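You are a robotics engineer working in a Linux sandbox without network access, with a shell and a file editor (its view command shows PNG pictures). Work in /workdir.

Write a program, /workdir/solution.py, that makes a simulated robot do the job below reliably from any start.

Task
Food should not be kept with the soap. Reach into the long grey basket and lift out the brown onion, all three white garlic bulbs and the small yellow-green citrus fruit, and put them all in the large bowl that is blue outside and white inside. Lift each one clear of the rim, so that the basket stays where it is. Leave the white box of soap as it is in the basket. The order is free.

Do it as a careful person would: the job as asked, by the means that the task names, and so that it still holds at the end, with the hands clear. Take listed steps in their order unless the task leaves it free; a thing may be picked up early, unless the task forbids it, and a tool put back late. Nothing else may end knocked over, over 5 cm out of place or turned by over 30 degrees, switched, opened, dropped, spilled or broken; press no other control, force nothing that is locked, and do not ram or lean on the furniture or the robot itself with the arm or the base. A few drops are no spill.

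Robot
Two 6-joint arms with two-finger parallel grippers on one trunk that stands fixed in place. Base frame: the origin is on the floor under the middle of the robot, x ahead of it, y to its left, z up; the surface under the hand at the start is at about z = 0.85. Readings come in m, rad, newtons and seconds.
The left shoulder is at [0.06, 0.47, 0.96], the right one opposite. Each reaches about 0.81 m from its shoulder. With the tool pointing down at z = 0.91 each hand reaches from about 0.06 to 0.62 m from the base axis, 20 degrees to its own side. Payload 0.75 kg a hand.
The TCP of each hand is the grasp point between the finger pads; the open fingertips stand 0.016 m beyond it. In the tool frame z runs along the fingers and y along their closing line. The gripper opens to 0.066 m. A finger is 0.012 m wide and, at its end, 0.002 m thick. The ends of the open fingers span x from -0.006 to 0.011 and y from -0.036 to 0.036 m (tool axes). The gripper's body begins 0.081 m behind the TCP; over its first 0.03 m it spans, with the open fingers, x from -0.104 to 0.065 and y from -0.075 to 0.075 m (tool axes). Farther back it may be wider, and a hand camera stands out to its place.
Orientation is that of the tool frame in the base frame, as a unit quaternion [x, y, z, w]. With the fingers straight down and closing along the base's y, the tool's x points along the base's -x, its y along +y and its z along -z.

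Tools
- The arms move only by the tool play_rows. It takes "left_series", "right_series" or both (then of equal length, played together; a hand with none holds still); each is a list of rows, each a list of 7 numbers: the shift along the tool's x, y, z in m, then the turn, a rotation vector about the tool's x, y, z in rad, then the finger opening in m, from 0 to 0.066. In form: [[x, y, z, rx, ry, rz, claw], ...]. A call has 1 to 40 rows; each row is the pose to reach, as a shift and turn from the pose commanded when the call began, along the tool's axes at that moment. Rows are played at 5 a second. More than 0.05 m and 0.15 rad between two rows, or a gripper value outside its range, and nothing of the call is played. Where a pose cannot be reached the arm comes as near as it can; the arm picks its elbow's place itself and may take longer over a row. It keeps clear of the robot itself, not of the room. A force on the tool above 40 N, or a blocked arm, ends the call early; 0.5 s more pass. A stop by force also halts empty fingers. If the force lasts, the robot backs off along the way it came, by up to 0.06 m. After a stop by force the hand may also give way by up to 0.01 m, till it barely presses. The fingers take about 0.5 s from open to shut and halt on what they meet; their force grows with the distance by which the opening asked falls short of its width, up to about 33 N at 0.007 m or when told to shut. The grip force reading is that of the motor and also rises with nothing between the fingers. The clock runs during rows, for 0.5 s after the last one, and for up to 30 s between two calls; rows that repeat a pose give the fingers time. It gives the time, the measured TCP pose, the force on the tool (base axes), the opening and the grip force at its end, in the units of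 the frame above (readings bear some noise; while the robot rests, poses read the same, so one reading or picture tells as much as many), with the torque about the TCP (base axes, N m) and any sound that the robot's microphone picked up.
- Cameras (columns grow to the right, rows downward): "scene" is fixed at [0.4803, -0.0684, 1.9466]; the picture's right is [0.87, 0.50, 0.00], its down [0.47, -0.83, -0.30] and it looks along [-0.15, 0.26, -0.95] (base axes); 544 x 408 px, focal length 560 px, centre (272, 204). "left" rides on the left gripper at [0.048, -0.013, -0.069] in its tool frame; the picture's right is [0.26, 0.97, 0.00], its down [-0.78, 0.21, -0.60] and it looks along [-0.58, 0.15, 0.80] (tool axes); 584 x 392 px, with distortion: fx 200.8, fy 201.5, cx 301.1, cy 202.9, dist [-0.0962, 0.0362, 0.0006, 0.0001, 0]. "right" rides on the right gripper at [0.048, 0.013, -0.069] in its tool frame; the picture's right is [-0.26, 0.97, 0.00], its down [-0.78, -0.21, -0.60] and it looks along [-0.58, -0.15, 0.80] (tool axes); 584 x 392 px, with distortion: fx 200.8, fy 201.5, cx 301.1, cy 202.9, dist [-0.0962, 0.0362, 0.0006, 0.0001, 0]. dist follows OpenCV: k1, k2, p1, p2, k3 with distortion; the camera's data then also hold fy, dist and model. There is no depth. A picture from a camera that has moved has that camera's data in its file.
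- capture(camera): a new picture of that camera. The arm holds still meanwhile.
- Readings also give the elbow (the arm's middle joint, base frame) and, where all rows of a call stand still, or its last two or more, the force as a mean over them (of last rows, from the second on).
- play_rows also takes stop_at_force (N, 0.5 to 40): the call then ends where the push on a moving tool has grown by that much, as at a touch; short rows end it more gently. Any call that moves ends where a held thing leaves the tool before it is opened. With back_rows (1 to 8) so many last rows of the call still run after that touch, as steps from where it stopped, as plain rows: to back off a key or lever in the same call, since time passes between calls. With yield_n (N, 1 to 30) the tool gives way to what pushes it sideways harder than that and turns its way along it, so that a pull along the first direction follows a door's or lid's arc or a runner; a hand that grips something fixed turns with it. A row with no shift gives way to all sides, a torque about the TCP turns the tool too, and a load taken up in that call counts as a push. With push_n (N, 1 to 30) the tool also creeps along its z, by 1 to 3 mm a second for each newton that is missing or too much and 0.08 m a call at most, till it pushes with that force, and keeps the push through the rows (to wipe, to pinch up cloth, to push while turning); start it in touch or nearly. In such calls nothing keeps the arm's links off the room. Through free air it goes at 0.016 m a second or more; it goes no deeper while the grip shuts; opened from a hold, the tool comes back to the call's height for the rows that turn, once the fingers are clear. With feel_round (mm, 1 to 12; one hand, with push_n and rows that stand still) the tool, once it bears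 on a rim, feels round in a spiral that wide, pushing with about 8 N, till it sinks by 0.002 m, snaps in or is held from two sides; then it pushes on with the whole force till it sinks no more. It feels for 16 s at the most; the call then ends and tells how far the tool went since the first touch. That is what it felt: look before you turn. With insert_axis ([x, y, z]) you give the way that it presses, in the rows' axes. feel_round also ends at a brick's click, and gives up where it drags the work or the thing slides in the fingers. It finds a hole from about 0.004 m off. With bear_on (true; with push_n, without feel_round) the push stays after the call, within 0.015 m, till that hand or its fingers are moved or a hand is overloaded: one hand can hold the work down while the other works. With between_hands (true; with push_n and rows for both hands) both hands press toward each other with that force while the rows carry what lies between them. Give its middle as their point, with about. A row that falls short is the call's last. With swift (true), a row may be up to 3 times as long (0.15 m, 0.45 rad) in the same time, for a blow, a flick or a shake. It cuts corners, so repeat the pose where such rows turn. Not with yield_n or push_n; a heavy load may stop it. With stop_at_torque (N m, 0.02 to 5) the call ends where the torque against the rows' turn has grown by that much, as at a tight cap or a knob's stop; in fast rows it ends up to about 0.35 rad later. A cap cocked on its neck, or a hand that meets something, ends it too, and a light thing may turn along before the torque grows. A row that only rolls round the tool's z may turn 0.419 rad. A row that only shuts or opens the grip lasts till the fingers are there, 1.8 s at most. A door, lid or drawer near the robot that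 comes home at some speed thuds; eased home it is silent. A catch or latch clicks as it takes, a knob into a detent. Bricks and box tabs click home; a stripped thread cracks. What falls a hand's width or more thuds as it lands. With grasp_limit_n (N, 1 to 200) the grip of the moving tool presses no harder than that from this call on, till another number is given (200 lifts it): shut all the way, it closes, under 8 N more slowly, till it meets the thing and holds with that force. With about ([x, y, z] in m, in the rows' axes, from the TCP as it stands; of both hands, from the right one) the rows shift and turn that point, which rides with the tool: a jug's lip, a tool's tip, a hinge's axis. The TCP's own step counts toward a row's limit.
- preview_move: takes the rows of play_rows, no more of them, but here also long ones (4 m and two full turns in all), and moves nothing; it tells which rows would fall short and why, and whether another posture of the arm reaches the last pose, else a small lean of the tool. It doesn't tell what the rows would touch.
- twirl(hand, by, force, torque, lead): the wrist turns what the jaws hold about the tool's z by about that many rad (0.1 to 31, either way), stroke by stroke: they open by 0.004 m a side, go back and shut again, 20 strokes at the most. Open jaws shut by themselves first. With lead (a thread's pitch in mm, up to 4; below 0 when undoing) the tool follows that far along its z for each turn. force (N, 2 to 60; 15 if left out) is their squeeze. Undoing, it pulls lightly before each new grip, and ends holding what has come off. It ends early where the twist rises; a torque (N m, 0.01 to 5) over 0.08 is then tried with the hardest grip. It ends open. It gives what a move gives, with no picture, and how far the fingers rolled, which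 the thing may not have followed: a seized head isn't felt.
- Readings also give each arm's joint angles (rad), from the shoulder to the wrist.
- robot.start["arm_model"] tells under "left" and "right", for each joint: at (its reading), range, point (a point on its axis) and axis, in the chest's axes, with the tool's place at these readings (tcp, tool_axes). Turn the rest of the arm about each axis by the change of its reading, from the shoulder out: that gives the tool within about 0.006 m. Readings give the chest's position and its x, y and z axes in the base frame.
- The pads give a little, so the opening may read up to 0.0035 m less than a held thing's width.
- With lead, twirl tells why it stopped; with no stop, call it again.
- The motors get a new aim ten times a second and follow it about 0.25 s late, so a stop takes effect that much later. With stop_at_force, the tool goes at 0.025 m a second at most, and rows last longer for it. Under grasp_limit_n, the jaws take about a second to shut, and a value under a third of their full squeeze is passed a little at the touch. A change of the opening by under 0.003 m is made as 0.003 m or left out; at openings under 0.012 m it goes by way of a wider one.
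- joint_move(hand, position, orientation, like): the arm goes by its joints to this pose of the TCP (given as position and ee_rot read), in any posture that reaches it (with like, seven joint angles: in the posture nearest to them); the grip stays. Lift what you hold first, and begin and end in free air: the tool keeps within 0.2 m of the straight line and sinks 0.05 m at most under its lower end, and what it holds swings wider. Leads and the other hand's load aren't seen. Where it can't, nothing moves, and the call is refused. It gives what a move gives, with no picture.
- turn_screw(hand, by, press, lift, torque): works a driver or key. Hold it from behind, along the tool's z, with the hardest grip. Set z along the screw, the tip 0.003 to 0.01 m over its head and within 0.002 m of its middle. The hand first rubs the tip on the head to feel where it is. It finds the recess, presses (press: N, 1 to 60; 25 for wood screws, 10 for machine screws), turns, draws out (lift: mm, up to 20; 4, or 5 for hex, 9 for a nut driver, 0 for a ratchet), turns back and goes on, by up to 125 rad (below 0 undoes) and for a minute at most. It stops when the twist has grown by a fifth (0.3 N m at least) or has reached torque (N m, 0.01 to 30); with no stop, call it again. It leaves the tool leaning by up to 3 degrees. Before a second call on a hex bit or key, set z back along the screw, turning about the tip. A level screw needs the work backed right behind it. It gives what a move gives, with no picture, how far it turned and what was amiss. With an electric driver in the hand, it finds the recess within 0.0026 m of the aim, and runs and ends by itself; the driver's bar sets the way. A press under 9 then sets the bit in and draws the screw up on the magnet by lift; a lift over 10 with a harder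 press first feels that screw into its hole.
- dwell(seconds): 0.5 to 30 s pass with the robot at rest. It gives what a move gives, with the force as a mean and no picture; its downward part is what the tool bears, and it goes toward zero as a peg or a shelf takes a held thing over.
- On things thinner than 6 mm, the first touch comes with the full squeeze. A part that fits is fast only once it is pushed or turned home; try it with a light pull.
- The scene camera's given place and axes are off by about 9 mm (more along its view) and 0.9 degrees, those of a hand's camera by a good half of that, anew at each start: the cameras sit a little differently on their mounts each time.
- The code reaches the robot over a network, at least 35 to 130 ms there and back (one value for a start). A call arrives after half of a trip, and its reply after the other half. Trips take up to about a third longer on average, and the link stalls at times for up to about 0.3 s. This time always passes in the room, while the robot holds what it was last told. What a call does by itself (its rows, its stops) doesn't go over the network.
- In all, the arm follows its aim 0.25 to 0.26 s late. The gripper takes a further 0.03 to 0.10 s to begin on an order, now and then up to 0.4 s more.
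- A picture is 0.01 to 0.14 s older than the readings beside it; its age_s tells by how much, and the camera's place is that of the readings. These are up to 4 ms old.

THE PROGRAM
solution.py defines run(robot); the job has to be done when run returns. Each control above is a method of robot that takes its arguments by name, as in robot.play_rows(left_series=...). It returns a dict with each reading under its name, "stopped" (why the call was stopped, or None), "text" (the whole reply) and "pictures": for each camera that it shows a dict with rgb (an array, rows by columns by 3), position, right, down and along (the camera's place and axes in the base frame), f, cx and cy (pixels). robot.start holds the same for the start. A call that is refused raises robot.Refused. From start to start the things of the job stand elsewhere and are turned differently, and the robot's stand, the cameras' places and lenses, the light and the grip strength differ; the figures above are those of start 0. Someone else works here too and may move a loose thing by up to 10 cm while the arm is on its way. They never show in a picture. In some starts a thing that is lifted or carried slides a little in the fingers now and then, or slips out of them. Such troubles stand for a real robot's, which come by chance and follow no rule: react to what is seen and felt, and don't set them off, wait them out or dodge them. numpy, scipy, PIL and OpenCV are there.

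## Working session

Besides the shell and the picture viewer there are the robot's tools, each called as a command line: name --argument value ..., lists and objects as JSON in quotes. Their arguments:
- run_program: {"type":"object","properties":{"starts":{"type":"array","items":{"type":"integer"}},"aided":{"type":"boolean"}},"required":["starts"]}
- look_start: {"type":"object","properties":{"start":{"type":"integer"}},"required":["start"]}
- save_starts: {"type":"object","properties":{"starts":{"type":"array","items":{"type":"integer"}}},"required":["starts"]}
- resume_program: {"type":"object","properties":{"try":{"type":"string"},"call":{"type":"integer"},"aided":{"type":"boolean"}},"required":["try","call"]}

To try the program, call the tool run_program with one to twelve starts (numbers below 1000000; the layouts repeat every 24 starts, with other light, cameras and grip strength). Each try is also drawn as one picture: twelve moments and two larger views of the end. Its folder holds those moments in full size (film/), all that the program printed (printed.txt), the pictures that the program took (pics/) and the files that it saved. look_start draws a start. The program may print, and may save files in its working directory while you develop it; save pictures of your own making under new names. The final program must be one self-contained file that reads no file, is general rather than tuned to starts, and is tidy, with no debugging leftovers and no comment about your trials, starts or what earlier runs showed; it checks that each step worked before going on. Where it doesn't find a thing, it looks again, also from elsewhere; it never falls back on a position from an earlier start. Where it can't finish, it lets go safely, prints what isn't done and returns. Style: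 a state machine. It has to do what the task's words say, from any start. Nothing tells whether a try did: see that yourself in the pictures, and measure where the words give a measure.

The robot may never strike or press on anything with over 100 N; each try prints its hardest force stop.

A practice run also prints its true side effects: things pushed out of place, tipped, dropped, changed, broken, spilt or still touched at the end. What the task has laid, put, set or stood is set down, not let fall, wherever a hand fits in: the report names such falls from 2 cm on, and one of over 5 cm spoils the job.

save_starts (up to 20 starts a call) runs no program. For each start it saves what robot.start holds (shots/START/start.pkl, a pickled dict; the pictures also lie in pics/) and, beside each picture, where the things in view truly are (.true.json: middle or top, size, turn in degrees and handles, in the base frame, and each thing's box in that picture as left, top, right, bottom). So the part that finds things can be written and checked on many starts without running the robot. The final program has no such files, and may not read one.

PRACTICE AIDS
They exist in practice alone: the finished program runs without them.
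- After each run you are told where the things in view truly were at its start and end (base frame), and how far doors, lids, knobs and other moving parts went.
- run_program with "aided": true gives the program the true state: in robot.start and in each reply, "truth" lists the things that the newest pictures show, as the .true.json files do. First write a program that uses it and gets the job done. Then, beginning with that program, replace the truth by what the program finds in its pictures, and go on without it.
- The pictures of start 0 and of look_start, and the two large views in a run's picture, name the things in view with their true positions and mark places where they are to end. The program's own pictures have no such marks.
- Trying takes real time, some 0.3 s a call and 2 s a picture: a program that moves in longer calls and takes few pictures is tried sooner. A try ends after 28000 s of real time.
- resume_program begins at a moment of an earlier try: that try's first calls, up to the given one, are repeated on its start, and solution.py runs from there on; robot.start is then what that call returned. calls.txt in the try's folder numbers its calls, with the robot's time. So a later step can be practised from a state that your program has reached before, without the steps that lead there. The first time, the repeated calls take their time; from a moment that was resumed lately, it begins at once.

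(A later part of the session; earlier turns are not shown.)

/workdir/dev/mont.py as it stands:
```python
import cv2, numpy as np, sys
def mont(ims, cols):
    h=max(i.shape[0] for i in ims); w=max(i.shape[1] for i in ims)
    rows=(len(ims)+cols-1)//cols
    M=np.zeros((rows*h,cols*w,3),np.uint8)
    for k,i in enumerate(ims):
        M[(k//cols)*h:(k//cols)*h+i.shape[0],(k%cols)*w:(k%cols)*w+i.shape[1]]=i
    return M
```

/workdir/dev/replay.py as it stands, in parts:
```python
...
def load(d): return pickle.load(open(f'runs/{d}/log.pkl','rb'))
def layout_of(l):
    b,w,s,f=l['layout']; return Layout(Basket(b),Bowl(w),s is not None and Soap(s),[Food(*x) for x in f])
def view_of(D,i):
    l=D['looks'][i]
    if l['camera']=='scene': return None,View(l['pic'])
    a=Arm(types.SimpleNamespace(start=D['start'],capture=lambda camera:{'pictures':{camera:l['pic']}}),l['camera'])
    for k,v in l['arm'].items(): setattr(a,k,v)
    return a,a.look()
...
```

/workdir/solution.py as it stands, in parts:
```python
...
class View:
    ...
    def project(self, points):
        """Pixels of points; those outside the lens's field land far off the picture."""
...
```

```bash
cd /workdir; cat src/e_plan.py src/f_job.py dev/hooks.py
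```

```text
# ---------------------------------------------------------------- planning

CARRY_Z = 1.02
Grasp = namedtuple("Grasp", "axes short opening clearance score")
Release = namedtuple("Release", "centre axes clearance fall score")


def tool_axes(heading, tilts, azimuths, rolls):
    """Tool axes for all these tilts, towards all these azimuths from the heading, and rolls."""
    tilt, azimuth, roll = (part.ravel() for part in np.meshgrid(tilts, azimuths, rolls))
    return lean(heading + azimuth, tilt, roll - azimuth)


def place(points, positions, axes):
    """Points of the tool frame for each of many poses of the tool."""
    return positions[:, None] + points @ np.swapaxes(axes, 1, 2)


def plan_grasp(arm, layout, food, keep=None):
    """The pose with the most room round the open fingers, near `keep` if given; None if none."""
    opening = min(OPEN, 2 * food.radius + 0.011)
    heading, rolls = arm.heading(food.centre), np.radians(np.arange(-150, 151, 10))
    axes = np.concatenate([tool_axes(heading, [0.0], [0.0], rolls)] + [
        tool_axes(heading, [tilt], np.linspace(0, 2 * np.pi, count, endpoint=False), rolls)
        for tilt, count in ((0.09, 8), (0.18, 12), (0.27, 16), (0.38, 16), (0.5, 16), (0.7, 16), (0.95, 16))])
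    if keep is not None:
        axes = np.concatenate([keep[None], axes])
    tips = np.array([(x, y * opening / 2, FINGERTIP) for x in (-0.005, 0.005) for y in (-1, 1)])
    lowest = food.centre[2] + (axes[:, 2] @ tips.T).min(axis=1)
    short = np.maximum((layout.floor_at(food.centre) + 0.004 - lowest) / -axes[:, 2, 2], 0)
    positions = food.centre - short[:, None] * axes[:, :, 2]
    usable = short < 0.0085
    for shift in (0 * UP, 0.04 * UP, -0.1 * axes[:, :, 2]):
        usable &= arm.reaches(positions + shift, axes, spare=0.06)
    if not usable.any():
        return None
    axes, short, positions = axes[usable], short[usable], positions[usable]
    clearance = layout.clearance(place(hand_points(opening, arm.sign), positions, axes), food).min(axis=1)
    joints = arm.joints_for(positions, axes)
    score = (np.minimum(clearance, 0.007) + 0.1 * np.minimum(clearance, 0.02) - 0.3 * short
             - 0.004 * np.arccos(-axes[:, 2, 2].clip(-1, 1)) - 0.0004 * np.abs(joints[:, 5])
             - 0.001 * np.abs(joints[:, 3]) - 0.004 * ramp(-joints[:, 2], -0.7, -0.4))
    if keep is not None:
        score -= 0.003 * np.minimum(np.linalg.norm(rotvec(keep.T @ axes), axis=1), 1.0)
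    best = np.argsort(-score)[:60]
    for back in (0.04, 0.09):
        eyes, _ = arm.camera_at(positions[best] - back * axes[best, :, 2], axes[best])
        marks = food.centre + 0.8 * food.radius * np.array([(1, 0, 0), (-1, 0, 0), (0, 1, 0), (0, -1, 0), UP])
        score[best] -= 0.004 * (1 - layout.visible(eyes, marks, food).mean(axis=1))
    best = best[np.argmax(score[best])]
    return Grasp(axes[best], short[best], opening, clearance[best], score[best])


def entry_pose(position, axes):
    """The place straight back along the tool from which it goes down into the bowl."""
    return position + axes[..., 2] * ((CARRY_Z - position[..., 2]) / axes[..., 2, 2])[..., None]


def plan_release(arm, layout, kind, in_hand):
    """A low, free place in the bowl that the hand can bring the food to; None if there is none."""
    bowl, radius = layout.bowl, RADIUS[kind]
    heading = arm.heading(bowl.centre)
    spots = ground_grid(bowl.centre, (0.064, 0.064), 0.008, 0).reshape(-1, 3)
    spots = bowl.resting(spots[np.linalg.norm(spots[:, :2] - bowl.centre[:2], axis=1) < 0.066], radius)
    for other in layout.food:
        apart = np.linalg.norm(spots[:, :2] - other.centre[:2], axis=1)
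        touch = radius + other.radius + 0.003
        over = other.centre[2] + np.sqrt(np.maximum(touch ** 2 - apart ** 2, 0))
        spots[:, 2] = np.where(apart < touch, np.maximum(spots[:, 2], over), spots[:, 2])
    spots = np.concatenate([spots + lift * UP for lift in (0.002, 0.007, 0.012, 0.018, 0.028)])
    slopes = turn(np.cross(spots - bowl.centre, UP) / bowl.CURVE)
    leans = tool_axes(heading, [0.0, 0.2, 0.35, 0.5, 0.6, 0.7, 0.8, 0.9], [0.0], np.arange(-1.2, 1.3, 0.3))
    centres, axes = np.repeat(spots, len(leans), axis=0), (slopes[:, None] @ leans).reshape(-1, 3, 3)
    positions = centres - axes @ in_hand
    usable = arm.reaches(positions, axes, spare=0.03) & arm.reaches(entry_pose(positions, axes), axes, spare=0.03)
    if not usable.any():
        return None
    centres, axes, positions = centres[usable], axes[usable], positions[usable]
    fall = centres[:, 2] - bowl.FLOOR - radius
    ahead = (centres - bowl.centre) @ turn_z(heading)[:, 0]
    joints = arm.joints_for(positions, axes)
    score = (0.08 * ahead - 0.5 * fall - np.maximum(fall - 0.013, 0) - 0.002 * np.arccos(-axes[:, 2, 2])
             - 0.001 * np.abs(joints[:, 5]) - 0.001 * np.abs(joints[:, 3]))
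    points = hand_points(min(OPEN, 2 * radius + 0.009), arm.sign)
    allowance = 0.004 * ramp(points[:, 2], -0.01, FINGERTIP)
    best = None
    for batch in np.array_split(np.argsort(-score), len(score) // 1500 + 1):
        if best is not None and best.score > score[batch[0]]:
            break
        room = layout.clearance(place(points, positions[batch], axes[batch]), Food(kind, bowl.centre))
        clearance = (room + allowance).min(axis=1)
        total = score[batch] + 0.6 * np.minimum(clearance - 0.009, 0) + 4.0 * np.minimum(clearance - 0.004, 0)
        top = np.argmax(total)
        if best is None or total[top] > best.score:
            best = Release(centres[batch[top]], axes[batch[top]], clearance[top], fall[batch[top]], total[top])
    return best
# ---------------------------------------------------------------- the job

GRIP_FORCE = 15
HOVER = 0.1


def food_in_basket(view, basket):
    found = []
    for kind, count in WANTED.items():
        grid = ground_grid((0, 0), (0.145, 0.055), 0.003, 0) @ basket.axes.T
        grid += [*basket.centre[:2], basket.FLOOR + 0.9 * RADIUS[kind]]
        for centre, score in find_balls(view, kind, grid, 0.7):
            if all(other.distance(centre) > 0.3 * RADIUS[kind] for other in found):
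                food = Food(kind, centre)
                food.centre = food.fit(view, 0.001).values[:3]
                found.append(food)
                debug(' ', kind, mm(food.centre), '%.2f' % score)
    return found


class Job:
    """The state machine: each state is a method that returns the next one."""

    def __init__(self, robot):
        self.robot = robot
        self.arms = [Arm(robot, side) for side in ("left", "right")]
        self.arm = self.layout = self.target = self.grasp = self.in_hand = None
        self.placed = []
        self.rounds = 0

    def run(self):
        state = self.begin
        while state:
            debug('--', state.__name__)
            try:
                state = state()
            except (Blocked, self.robot.Refused) as trouble:
                print(f"{state.__name__}: {trouble}")
                state = self.recover

    def park(self, arm):
        place = np.array([0.28, 0.42 * arm.sign, 1.13])
        arm.move(place, lean(arm.heading(place), 0.1, 0.0), straight=False, pace=0.035)

    def back_out(self):
        position, axes = self.arm.pose()
        if position[2] < CARRY_Z - 0.01:
            clear = entry_pose(position, axes)
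            self.arm.move(clear, self.arm.reachable_axes(clear, axes))

    def begin(self):
        for arm in self.arms:
            arm.synchronise()
            self.park(arm)
        return self.survey

    def survey(self):
        self.rounds += 1
        if self.rounds > 9:
            return None
        view = View(self.robot.capture(camera="scene")["pictures"]["scene"])
        basket, bowl = Basket.find(view), Bowl.find(view)
        soap = Soap.find(view, basket.centre, (0.17, 0.17))
        food = food_in_basket(view.hiding(soap.corners(), margin=1), basket)
        self.layout = Layout(basket, bowl, soap, food + self.placed)
        return self.choose if food else None

    def choose(self):
        for food in self.layout.food:
            if self.layout.bowl.holds(food.centre):
                continue
            options = []
            for arm in self.arms:
                grasp = plan_grasp(arm, self.layout, food)
                release = grasp and plan_release(arm, self.layout, food.kind, grasp.short * UP)
                if release:
                    options.append((grasp.score + 0.3 * release.score, arm, grasp))
            if options:
                _, self.arm, self.grasp = max(options, key=lambda option: option[0])
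                self.target = food
                debug(self.arm.side, food.kind, 'clear', mm(self.grasp.clearance))
                return self.hover if self.arm.calibrated else self.calibrate
        return None

    def calibrate(self):
        arm, bowl = self.arm, self.layout.bowl
        heading = arm.heading(bowl.centre)
        place = bowl.centre + turn_z(heading) @ [-0.11, 0.0, 0.055]
        axes = arm.reachable_axes(place, lean(heading, 0.44, 0.0))
        arm.opening = OPEN
        arm.move(place - 0.05 * axes[:, 2], axes, straight=False, pace=0.035)
        arm.move(place, axes)
        arm.calibrate()
        arm.anchor(arm.look(), bowl, 0.025, 0.035)
        arm.move(place - 0.05 * axes[:, 2], axes)
        return self.hover

    def grasp_position(self, back):
        return self.target.centre - (self.grasp.short + back) * self.grasp.axes[:, 2]

    def sight_target(self, view):
        target, layout = self.target, self.layout
        fit = target.fit(view, 0.002, lambda eye, points: layout.visible(eye, points, target))
        position, axes = self.arm.pose()
        debug('  ball moved', mm(fit.values[:3] - target.centre), 'r', mm(fit.values[3]), '%.2f %.2f' % (fit.support, fit.seen), 'in tool', mm((fit.values[:3] - position) @ axes))
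        if fit.support < 0.5 or fit.seen < 0.25:
            return False
        target.centre = fit.values[:3]
        return True

    def hover(self):
        arm, layout, target = self.arm, self.layout, self.target
        arm.opening = self.grasp.opening
        above = self.grasp_position(HOVER + 0.04)
        arm.move(above, arm.reachable_axes(above, self.grasp.axes), straight=False, pace=0.035)
        arm.move(self.grasp_position(HOVER), self.grasp.axes)
        view = arm.look()
        if not arm.anchor(view, layout.basket, 0.01, 0.012):
            return self.withdraw
        view = arm.sight(view)
        grid = ground_grid(target.centre, (0.015, 0.015), 0.002, target.centre[2])
        found = find_balls(view.hiding(layout.soap.corners()), target.kind, grid, 0.4)
        if not found:
            return self.withdraw
        debug('  found', mm(found[0][0] - target.centre), '%.2f' % found[0][1])
        target.centre = found[0][0]
        if not self.sight_target(view):
            return self.withdraw
        soap, fit = Soap.fitted(view, layout.soap.pose, (10, 6, 4, 3))
        debug('  soap', mm(soap.pose - layout.soap.pose), '%.2f %.2f' % (fit.support, fit.seen))
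        self.grasp = plan_grasp(arm, layout, target, keep=self.grasp.axes)
        debug('  clear', mm(self.grasp.clearance), 'short', mm(self.grasp.short), 'turn', np.degrees(rotvec(self.grasp.axes @ arm.pose()[1].T)).round())
        return self.descend if self.grasp else self.withdraw

    def descend(self):
        arm = self.arm
        for back, tolerance in ((self.target.radius + 0.022, 0.002), (0.0, 0.0025)):
            for _ in range(3):
                arm.move(self.grasp_position(back), self.grasp.axes, pace=0.012)
                if not self.sight_target(arm.look()):
                    return self.withdraw
                miss = (self.grasp_position(back) - arm.pose()[0]) @ self.grasp.axes
                if np.linalg.norm(miss * [0.8, 1.0, 0.6 if back == 0 else 0.2]) < tolerance:
                    break
        return self.close

    def holding(self):
        return self.arm.opening == 0 and 1.3 < self.arm.width / self.target.radius < 2.4

    def close(self):
        arm = self.arm
        arm.grip(0.0, rows=6, grasp_limit_n=GRIP_FORCE)
        debug('  width', mm(arm.width))
        if not self.holding():
            arm.grip(self.grasp.opening)
            return self.withdraw
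        return self.lift

    def lift(self):
        arm = self.arm
        position, axes = arm.pose()
        self.in_hand = (self.target.centre - position) @ axes * [1, 0, 1]
        self.layout.food.remove(self.target)
        for height in (position[2] + 0.04, CARRY_Z):
            position[2] = height
            arm.move(position, arm.reachable_axes(position, axes), pace=0.015)
        debug('  width', mm(arm.width))
        return self.carry if self.holding() else self.withdraw

    def carry(self):
        arm, layout, target = self.arm, self.layout, self.target
        release = plan_release(arm, layout, target.kind, self.in_hand)
        arm.move(entry_pose(release.centre - release.axes @ self.in_hand, release.axes), release.axes, straight=False)
        view = arm.look()
        position, axes = arm.pose()
        target.centre = position + axes @ self.in_hand
        fit = target.fit(view, 0.02)
        debug('  in hand', mm(self.in_hand), mm((fit.values[:3] - position) @ axes), mm(fit.values[3]), '%.2f %.2f' % (fit.support, fit.seen))
        view = view.hiding(target.centre + 1.15 * target.radius * ball_spokes(view, target.centre, 24))
        if not arm.anchor(view, layout.bowl, 0.01, 0.012):
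            return None
        return self.set_down

    def set_down(self):
        arm, target = self.arm, self.target
        release = plan_release(arm, self.layout, target.kind, self.in_hand)
        position = release.centre - release.axes @ self.in_hand
        debug('  release', mm(release.centre - self.layout.bowl.centre), 'clear', mm(release.clearance), 'fall', mm(release.fall), 'tilt', round(np.degrees(np.arccos(-release.axes[2, 2]))))
        arm.move(entry_pose(position, release.axes), release.axes, straight=False)
        arm.move(position - 0.025 * release.axes[:, 2], release.axes, pace=0.018)
        arm.move(position, release.axes, pace=0.008)
        debug('  at', mm(arm.pose()[0] - position), mm(arm.width))
        arm.look()
        arm.grip(min(OPEN, arm.width + 0.012), rows=4)
        target.centre = self.layout.bowl.resting(release.centre, target.radius)
        self.placed.append(target)
        return self.withdraw

    def withdraw(self):
        self.back_out()
        self.park(self.arm)
        return self.survey

    def recover(self):
        self.rounds += 1
        return self.withdraw if self.rounds < 9 else None


def run(robot):
    Job(robot).run()


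# ---- development hooks
import pickle
LOG, MOVES, LOOKS = [], [], []


def debug(*parts):
    LOG.append(' '.join(str(p) for p in parts))


def mm(values):
    return np.round(np.asarray(values, float) * 1000, 1).tolist()


def plain(thing):
    if thing is None: return None
    if isinstance(thing, Food): return (thing.kind, thing.centre.copy())
    return thing.pose.copy()


def run(robot):
    job = Job(robot)
    move, picture = Arm.move, Arm.picture

    def logged_move(self, position, axes, *a, **k):
        start, lag = self.joints.copy(), self.lag.copy()
        goal = self.joints_for(position, axes)
        move(self, position, axes, *a, **k)
        MOVES.append(dict(side=self.side, start=start, goal=goal, end=self.joints.copy(), lead=self.lead.copy(), lag=lag, miss=self.pose()[0] - position, state=state(), width=self.width))

    def state():
        return [l for l in LOG if l.startswith('--')][-1][3:]

    capture = robot.capture

    class Spy:
        def __getattr__(self, name): return getattr(robot, name)

        def capture(self, camera):
            reply = capture(camera=camera); L = job.layout
            arm = next((a for a in job.arms if a.side == camera), None)
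            LOOKS.append(dict(camera=camera, pic=reply['pictures'][camera], state=state(), truth=reply.get('truth'),
                              arm=arm and dict(joints=arm.joints.copy(), width=arm.width, error=arm.error.copy(), mount=arm.mount),
                              target=plain(job.target), layout=L and (plain(L.basket), plain(L.bowl), plain(L.soap), [plain(f) for f in L.food])))
            debug('  [look %d]' % (len(LOOKS) - 1))
            return reply
    job.robot = Spy()
    for a in job.arms: a.robot = job.robot
    Arm.move = logged_move
    try:
        job.run()
    finally:
        Arm.move = move
        open('debug.txt', 'w').write('\n'.join(LOG) + '\n')
        pickle.dump(dict(start=robot.start, moves=MOVES, looks=LOOKS), open('log.pkl', 'wb'))
```

```bash
cd /workdir; cat dev/t_garlic.py; cat dev/replay.py; cat dev/t_plan.py; cat dev/show.py; cat dev/moved.py; ls runs/009_start2 runs/011_start4; cat shots/0/pics/000_scene.true.json | head -c 2500
```

```text
from replay import *
ims=[]
for d in('009_start2','009_start20','009_start4'):
    D=load(d); idx=[i for i,l in enumerate(D['looks']) if l['target'] and l['target'][0]=='garlic' and l['state'] in('hover','descend')]
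    idx=idx[::max(1,len(idx)//4)][:4] if d!='009_start4' else idx[1:3]
    for i in idx:
        a,v=view_of(D,i); c=v.project(D['looks'][i]['target'][1]).astype(int); sl=np.s_[max(c[1]-75,0):c[1]+75,c[0]-85:c[0]+85]
        rgb=np.asarray(D['looks'][i]['pic']['rgb'])[...,::-1]; w=cv2.GaussianBlur(v.red+v.yellow,(0,0),1.0)
        g=lambda x:np.dstack([np.clip(x*255,0,255).astype(np.uint8)[sl]]*3)
        ims.append(mont([rgb[sl],g(w*2.5+.25),g(cv2.GaussianBlur(v.red,(0,0),1.0)*5+.25)],1))
cv2.imwrite('view/a.png',mont(ims,10))
import sys,types,pickle; sys.path.insert(0,'dev')
from lib import *
from mont import mont
def load(d): return pickle.load(open(f'runs/{d}/log.pkl','rb'))
def layout_of(l):
    b,w,s,f=l['layout']; return Layout(Basket(b),Bowl(w),s is not None and Soap(s),[Food(*x) for x in f])
def view_of(D,i):
    l=D['looks'][i]
    if l['camera']=='scene': return None,View(l['pic'])
    a=Arm(types.SimpleNamespace(start=D['start'],capture=lambda camera:{'pictures':{camera:l['pic']}}),l['camera'])
    for k,v in l['arm'].items(): setattr(a,k,v)
    return a,a.look()
def draw(im,v,P,col=(0,0,255)):
    for p in v.project(P): cv2.circle(im,tuple(np.round(p).astype(int)),1,col,-1)
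def overlay(D,i,gamma=.7):
    l=D['looks'][i]; a,v=view_of(D,i); im=np.ascontiguousarray((255*(np.asarray(l['pic']['rgb'])[...,::-1]/255)**gamma).astype(np.uint8))
    if l['layout']:
        L=layout_of(l)
        for T in(L.basket,L.bowl,L.soap):
            if T: draw(im,v,T.outline(v).points)
        for f in L.food: draw(im,v,f.centre+f.radius*1.03*ball_spokes(v,f.centre,32),(0,255,0))
    cv2.putText(im,'%d %s'%(i,l['state']),(4,16),0,.55,(0,255,255),1); return im
if __name__=='__main__':
    ims=[]
    for arg in sys.argv[2:]:
        d,idx=arg.split(':'); D=load(d); ims+=[overlay(D,int(i)) for i in idx.split(',')]
    cv2.imwrite('view/a.png',mont(ims,int(sys.argv[1])))
import sys,time; sys.path.insert(0,'dev')
from lib import *
import pickle,json,types
KIND={'onion':'onion','garlic':'garlic','calam':'citrus'}
def true_layout(s):
    T=json.load(open(f'shots/{s}/pics/000_scene.true.json'))['things']
    g=lambda n:[np.array(o.get('top') or o['centre']) for o in T if n in o['name']]
    b=g('basket')[0]*[1,1,0]
    food=[Food(k,b+d) for k,d in(('citrus',(.022,-.030,.867)),('onion',(.006,-.097,.880)),('garlic',(.030,.088,.871)),('garlic',(-.029,.059,.870)),('garlic',(-.021,.130,.869)))]
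    return Layout(Basket((*b[:2],np.pi/2)),Bowl((*g('bowl')[0][:2],0)),Soap((b[0]-.035,b[1]-.04,np.pi/2)),food)
if __name__=='__main__':
  for s in eval(sys.argv[1]):
    st=pickle.load(open(f'shots/{s}/start.pkl','rb')); r=types.SimpleNamespace(start=st); L=true_layout(s); out=[];t=time.time()
    for f in list(L.food):
        best=None
        for side in('left','right'):
            a=Arm(r,side); g=plan_grasp(a,L,f)
            rl=g and plan_release(a,L,f.kind,np.array([0,0,g.short]))
            if rl and(best is None or g.score+.3*rl.score>best[0]): best=(g.score+.3*rl.score,a,g,rl)
        if not best: out.append('NONE'); continue
        _,a,g,rl=best; q=a.joints_for(f.centre,g.axes)
        out.append('%s%s c%.0f t%.0f r%.0f s%.0f/c%.0f f%.0f t%.0f'%(f.kind[0],a.side[0].upper(),g.clearance*1e3,np.degrees(np.arccos(-g.axes[2,2])),np.degrees(q[5]),g.short*1e3,rl.clearance*1e3,rl.fall*1e3,np.degrees(np.arccos(-rl.axes[2,2]))))
        f.centre=L.bowl.resting(rl.centre,f.radius)
    print(s,' | '.join(out),'%.0fs'%(time.time()-t),flush=True)
import sys,glob,cv2,numpy as np; sys.path.insert(0,'dev')
from mont import mont
d=sys.argv[1]; fs=[f for n in sys.argv[3:] for f in sorted(glob.glob(f'runs/{d}/pics/{n}*.png'))]
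ims=[cv2.imread(f) for f in fs]
for f,i in zip(fs,ims): cv2.putText(i,f.split('/')[-1][:-4],(4,16),0,.55,(0,255,255),1)
cv2.imwrite('view/a.png',mont(ims,int(sys.argv[2])))
import pickle,sys,numpy as np
def things(T):
    out={}
    for o in T or []:
        n=o['name']
        if n in('grey basket','laundry soap box') and 'centre' in o: out[n]=np.array(o['centre'])
        if n=='serving bowl' and 'top' in o: out[n]=np.array(o['top'])
    return out
for d in sys.argv[1:]:
    D=pickle.load(open(f'runs/{d}/log.pkl','rb')); last=things(D['start'].get('truth')); out=[]
    for i,l in enumerate(D['looks']):
        for n,p in things(l['truth']).items():
            if n in last and np.abs(p-last[n]).max()>.0015: out.append('%d %s %s: %s %s'%(i,l['state'],l['target'] and l['target'][0],n.split()[1],((p-last[n])*1e3).round().tolist()))
            last[n]=p
    print(d,' | '.join(out))
runs/009_start2:
calls.txt
debug.txt
film
film.png
log.pkl
pics
printed.txt
solution.py

runs/011_start4:
calls.txt
film
film.png
pics
printed.txt
solution.py
{"time_s": 0.0, "things": [{"name": "onion", "centre": [0.336, 0.083, 0.88], "size": [0.058, 0.058, 0.055], "yaw": -93.0, "tilt": 17, "foot_top_z": [0.843, 0.918], "box": [236, 255, 266, 282]}, {"name": "serving bowl", "top": [0.617, 0.211, 0.858], "size": [0.088, 0.088], "yaw": 79.0}, {"name": "garlic bulb", "centre": [0.309, 0.31, 0.869], "size": [0.042, 0.042, 0.038], "yaw": 1.0, "tilt": 35, "foot_top_z": [0.837, 0.9], "box": [285, 158, 306, 177]}, {"name": "garlic bulb", "centre": [0.301, 0.239, 0.87], "size": [0.042, 0.042, 0.038], "yaw": -92.0, "tilt": 21, "foot_top_z": [0.842, 0.899], "box": [266, 185, 286, 204]}, {"name": "garlic bulb", "centre": [0.36, 0.268, 0.871], "size": [0.042, 0.042, 0.038], "yaw": -40.0, "tilt": 16, "foot_top_z":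 [0.845, 0.897], "box": [296, 186, 317, 205]}, {"name": "calamansi", "centre": [0.352, 0.15, 0.867], "size": [0.03, 0.03, 0.031], "yaw": -90.0, "tilt": 52, "foot_top_z": [0.841, 0.892], "box": [268, 237, 283, 251]}, {"name": "grey basket", "centre": [0.33, 0.18, 0.885], "size": [0.321, 0.142, 0.07], "yaw": -90.0, "tilt": 0, "foot_top_z": [0.85, 0.92], "box": [200, 137, 343, 308]}, {"name": "laundry soap box", "centre": [0.295, 0.14, 0.884], "size": [0.088, 0.034, 0.061], "yaw": -90.0, "tilt": 0, "foot_top_z": [0.854, 0.915], "box": [228, 205, 267, 257]}, {"name": "serving bowl", "centre": [0.617, 0.211, 0.9], "size": [0.25, 0.246, 0.1], "yaw": 79.0, "tilt": 0, "foot_top_z": [0.85, 0.95], "box": [350, 209, 489, 346]}]}
```

View /workdir/start0/pics/000_scene.png

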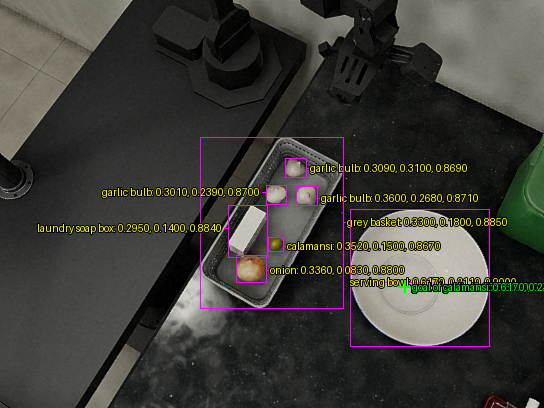

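```bash
cd /workdir; python3 dev/t_garlic.py && python3 -c "
import cv2; print(cv2.imread('view/a.png').shape)"; cat runs/009_start2/debug.txt | head -90
```

```text
(450, 1700, 3)
-- begin
-- survey
  [look 0]
  citrus [394.8, 119.3, 867.0] 1.00
  onion [379.6, 51.5, 879.2] 0.85
  garlic [344.0, 208.7, 871.6] 1.00
  garlic [350.6, 278.5, 871.6] 1.00
  garlic [401.0, 236.7, 871.5] 0.99
-- choose
left citrus clear 7.4
-- calibrate
  [look 1]
calibrate [-8.9, 0.2, 4.6, 0.1, -1.9, 0.0] 0.84
  [look 2]
anchor Bowl 0.97 0.63 [-13.6, 0.5, -0.6] [-1.7 -0.3  0.3]
-- hover
  [look 3]
anchor Basket 1.00 0.17 [-1.0, -3.9, 1.6] [-0.2 -0.1 -0. ]
  found [1.0, -1.0, 0.0] 0.98
  ball moved [-0.7, 1.0, -0.1] r 14.4 1.00 1.00 in tool [0.6, 5.8, 107.8]
  soap [0.1, 1.1, -11.0] 1.00 0.57
  clear 7.4 short 7.1 turn [ 0.  1. -0.]
-- descend
  [look 4]
  ball moved [-0.3, 0.0, -0.4] r 14.2 0.90 1.00 in tool [-0.9, 1.7, 42.7]
  [look 5]
  ball moved [1.4, 0.7, -0.4] r 14.3 1.00 0.94 in tool [-0.4, -0.0, 8.2]
-- close
  width 27.4
-- lift
  width 27.4
-- carry
  [look 6]
  in hand [-1.1, -0.0, 5.2] [-3.5, 3.1, 10.6] 14.5 0.94 0.67
anchor Bowl 0.90 0.35 [0.7, 2.4, -1.0] [0.  0.2 0.1]
-- set_down
  release [24.0, -16.0, -74.5] clear 8.7 fall 2.0 tilt 35
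  at [0.4, -0.3, -0.4] 27.4
  [look 7]
-- withdraw
-- survey
  [look 8]
  onion [379.2, 51.2, 879.2] 0.86
  garlic [343.9, 208.8, 871.6] 1.00
  garlic [350.8, 278.4, 871.6] 1.00
  garlic [401.0, 236.8, 871.5] 0.99
-- choose
left onion clear 7.8
-- hover
  [look 9]
anchor Basket 1.00 0.33 [0.1, -0.4, 0.7] [-0.4  0.   0.4]
  found [-3.0, -1.0, 0.0] 0.99
  ball moved [0.5, 2.3, -0.0] r 27.9 1.00 0.85 in tool [3.5, 0.7, 99.9]
  soap [-0.5, 0.5, -2.3] 1.00 0.60
  clear 7.0 short 0.0 turn [ 0. -0. -1.]
-- descend
  [look 10]
  ball moved [-0.9, -0.2, -0.5] r 27.4 1.00 0.79 in tool [0.7, 0.2, 50.6]
  [look 11]
  ball moved [-4.9, 3.4, -1.1] r 27.3 0.90 0.44 in tool [5.4, -1.5, -0.8]
  [look 12]
  ball moved [-3.1, 4.0, -0.4] r 27.8 0.87 0.31 in tool [3.7, 1.7, -8.0]
  [look 13]
  ball moved [0.0, 0.0, 0.0] r 28.0 0.00 0.00 in tool [-1.8, 0.4, -6.9]
-- withdraw
-- survey
  [look 14]
  onion [377.8, 52.3, 879.2] 0.86
  garlic [343.4, 210.1, 871.5] 1.00
  garlic [349.7, 279.7, 871.6] 1.00
  garlic [400.2, 238.0, 871.5] 0.99
-- choose
left onion clear 7.8
-- hover
  [look 15]
anchor Basket 1.00 0.33 [0.2, 0.8, 0.7] [-0.1 -0.   0.2]
  found [-3.0, -1.0, 0.0] 1.00
  ball moved [0.5, 2.5, -0.0] r 27.9 1.00 0.85 in tool [2.5, -0.4, 99.3]
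  soap [-0.6, 0.7, 7.6] 1.00 0.60
  clear 7.1 short 0.0 turn [ 0. -0. -0.]
-- descend
  [look 16]
  ball moved [-0.1, -0.2, -0.3] r 27.6 1.00 0.79 in tool [0.6, 1.6, 51.3]
  [look 17]
  ball moved [-6.4, 4.9, -1.1] r 27.3 0.90 0.42 in tool [7.6, -3.7, -1.7]
  [look 18]
  ball moved [-2.6, 3.9, -0.2] r 27.9 0.69 0.33 in tool [3.3, 0.3, -7.7]
  [look 19]
  ball moved [-1.9, 0.1, -0.0] r 28.0 0.89 0.19 in tool [-1.0, -0.4, -4.8]
-- withdraw
```

View /workdir/view/a.png

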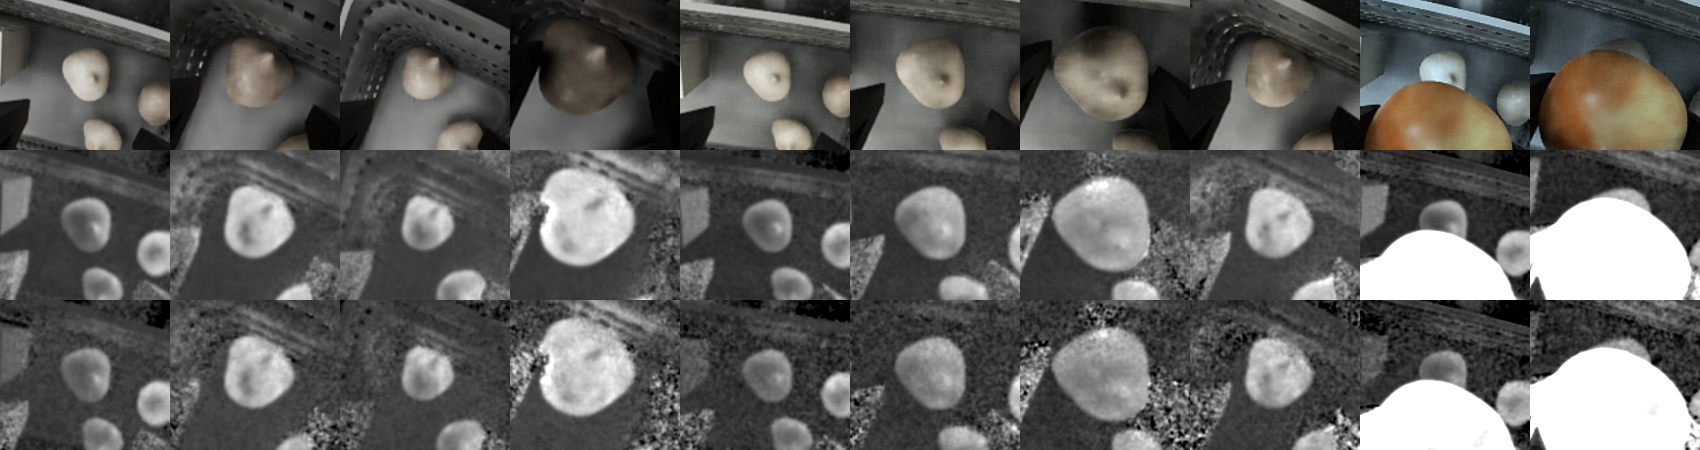

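```bash
cd /workdir; cat solution.py | tail -40; cat > dev/t_bowl.py <<'E'
from replay import *
ims=[]
D=load('009_start2'); Ls=D['looks']
sc=[i for i,l in enumerate(Ls) if l['camera']=='scene']; ca=[i for i,l in enumerate(Ls) if l['state']=='carry']
print(sc,ca)
def tiles(v,pic,c,h,z):
    sl=np.s_[max(c[1]-h,0):c[1]+h,max(c[0]-h,0):c[0]+h]
    rgb=np.asarray(pic['rgb'])[...,::-1]; w=cv2.GaussianBlur(v.red+v.yellow,(0,0),1.0)
    g=lambda x:np.dstack([np.clip(x*255,0,255).astype(np.uint8)[sl]]*3)
    return mont([cv2.resize(t,(300,300),interpolation=cv2.INTER_CUBIC) for t in (rgb[sl],g(w*4+.25))],1)
for d,i in (('009_start2',sc[-1]),('009_start2',sc[-2]),('009_start20',-1),('009_start2',ca[-1]),('009_start2',ca[-2])):
    D=load(d)
    if i<0: i=[j for j,l in enumerate(D['looks']) if l['camera']=='scene'][-1]
    a,v=view_of(D,i); L=layout_of(D['looks'][i]); c=v.project(L.bowl.centre-[0,0,.08]).astype(int)
    ims.append(tiles(v,D['looks'][i]['pic'],c,45 if a is None else 130,3))
cv2.imwrite('view/a.png',mont(ims,5))
E
python3 dev/t_bowl.py
```

```text
        def capture(self, camera):
            reply = capture(camera=camera); L = job.layout
            arm = next((a for a in job.arms if a.side == camera), None)
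            LOOKS.append(dict(camera=camera, pic=reply['pictures'][camera], state=state(), truth=reply.get('truth'),
                              arm=arm and dict(joints=arm.joints.copy(), width=arm.width, error=arm.error.copy(), mount=arm.mount),
                              target=plain(job.target), layout=L and (plain(L.basket), plain(L.bowl), plain(L.soap), [plain(f) for f in L.food])))
            debug('  [look %d]' % (len(LOOKS) - 1))
            return reply
    job.robot = Spy()
    for a in job.arms: a.robot = job.robot
    Arm.move = logged_move
    try:
        job.run()
    finally:
        Arm.move = move
        open('debug.txt', 'w').write('\n'.join(LOG) + '\n')
        pickle.dump(dict(start=robot.start, moves=MOVES, looks=LOOKS), open('log.pkl', 'wb'))

def run(robot):
    np.set_printoptions(precision=3,suppress=True,linewidth=200)
    a=Arm(robot,'left'); a.synchronise(); out=[]
    def tr(f,*p,**k):
        t=a.t if hasattr(a,'t') else 0
        try: f(*p,**k); s=''
        except Blocked as e: s='!'+str(e)[11:17]
        except robot.Refused as e: s='!R'+str(e)[:60]
        return '%3.0f%s'%(np.linalg.norm(a.force),s)
    def jm(q):
        a.command=q+np.where(q>a.joints,LAG[1],LAG[0]); p,R=a.forward(a.command)
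        r=robot.joint_move(hand='left',position=p.tolist(),orientation=Rotation.from_matrix(R).as_quat().tolist()); a.note(r)
        if r['stopped']: a.command=a.joints; raise Blocked(r['stopped'])
    A=np.array([-.25,.5,1.1,0,.9,0])
    for elbow in(.7,.6,.52,.45):
        sh=np.arange(.2,1.3,.002); Q=np.array([[-.25,s,elbow,0,np.pi-.8-s-elbow,0] for s in sh]); q=min(Q,key=lambda q:abs(a.forward(q)[0][2]-.90))
        up=q-[0,.13,.05,0,.03,0]; a.lag=LAG.copy(); a.lag[0,1]=-.048
        r=[tr(jm,A),'jm',tr(jm,up),tr(jm,A),tr(jm,up),'rows',tr(a.swing,q,.015),str(((a.joints-q)*1e3)[1:3].round()),tr(a.swing,up,.02),tr(a.swing,q,.015),str(((a.joints-q)*1e3)[1:3].round()),tr(a.swing,up,.02),'slow',tr(a.swing,A,.005),tr(a.swing,up,.005)]
        out.append('%.2f r%.3f %s'%(elbow,np.linalg.norm(a.forward(q)[0][:2]-a.shoulder[:2]),' '.join(r)))
    tr(jm,A)
    print('\n'.join(out))
[0, 8, 14, 20, 26, 32, 38, 44, 52] [6, 30, 36, 50, 57]
```

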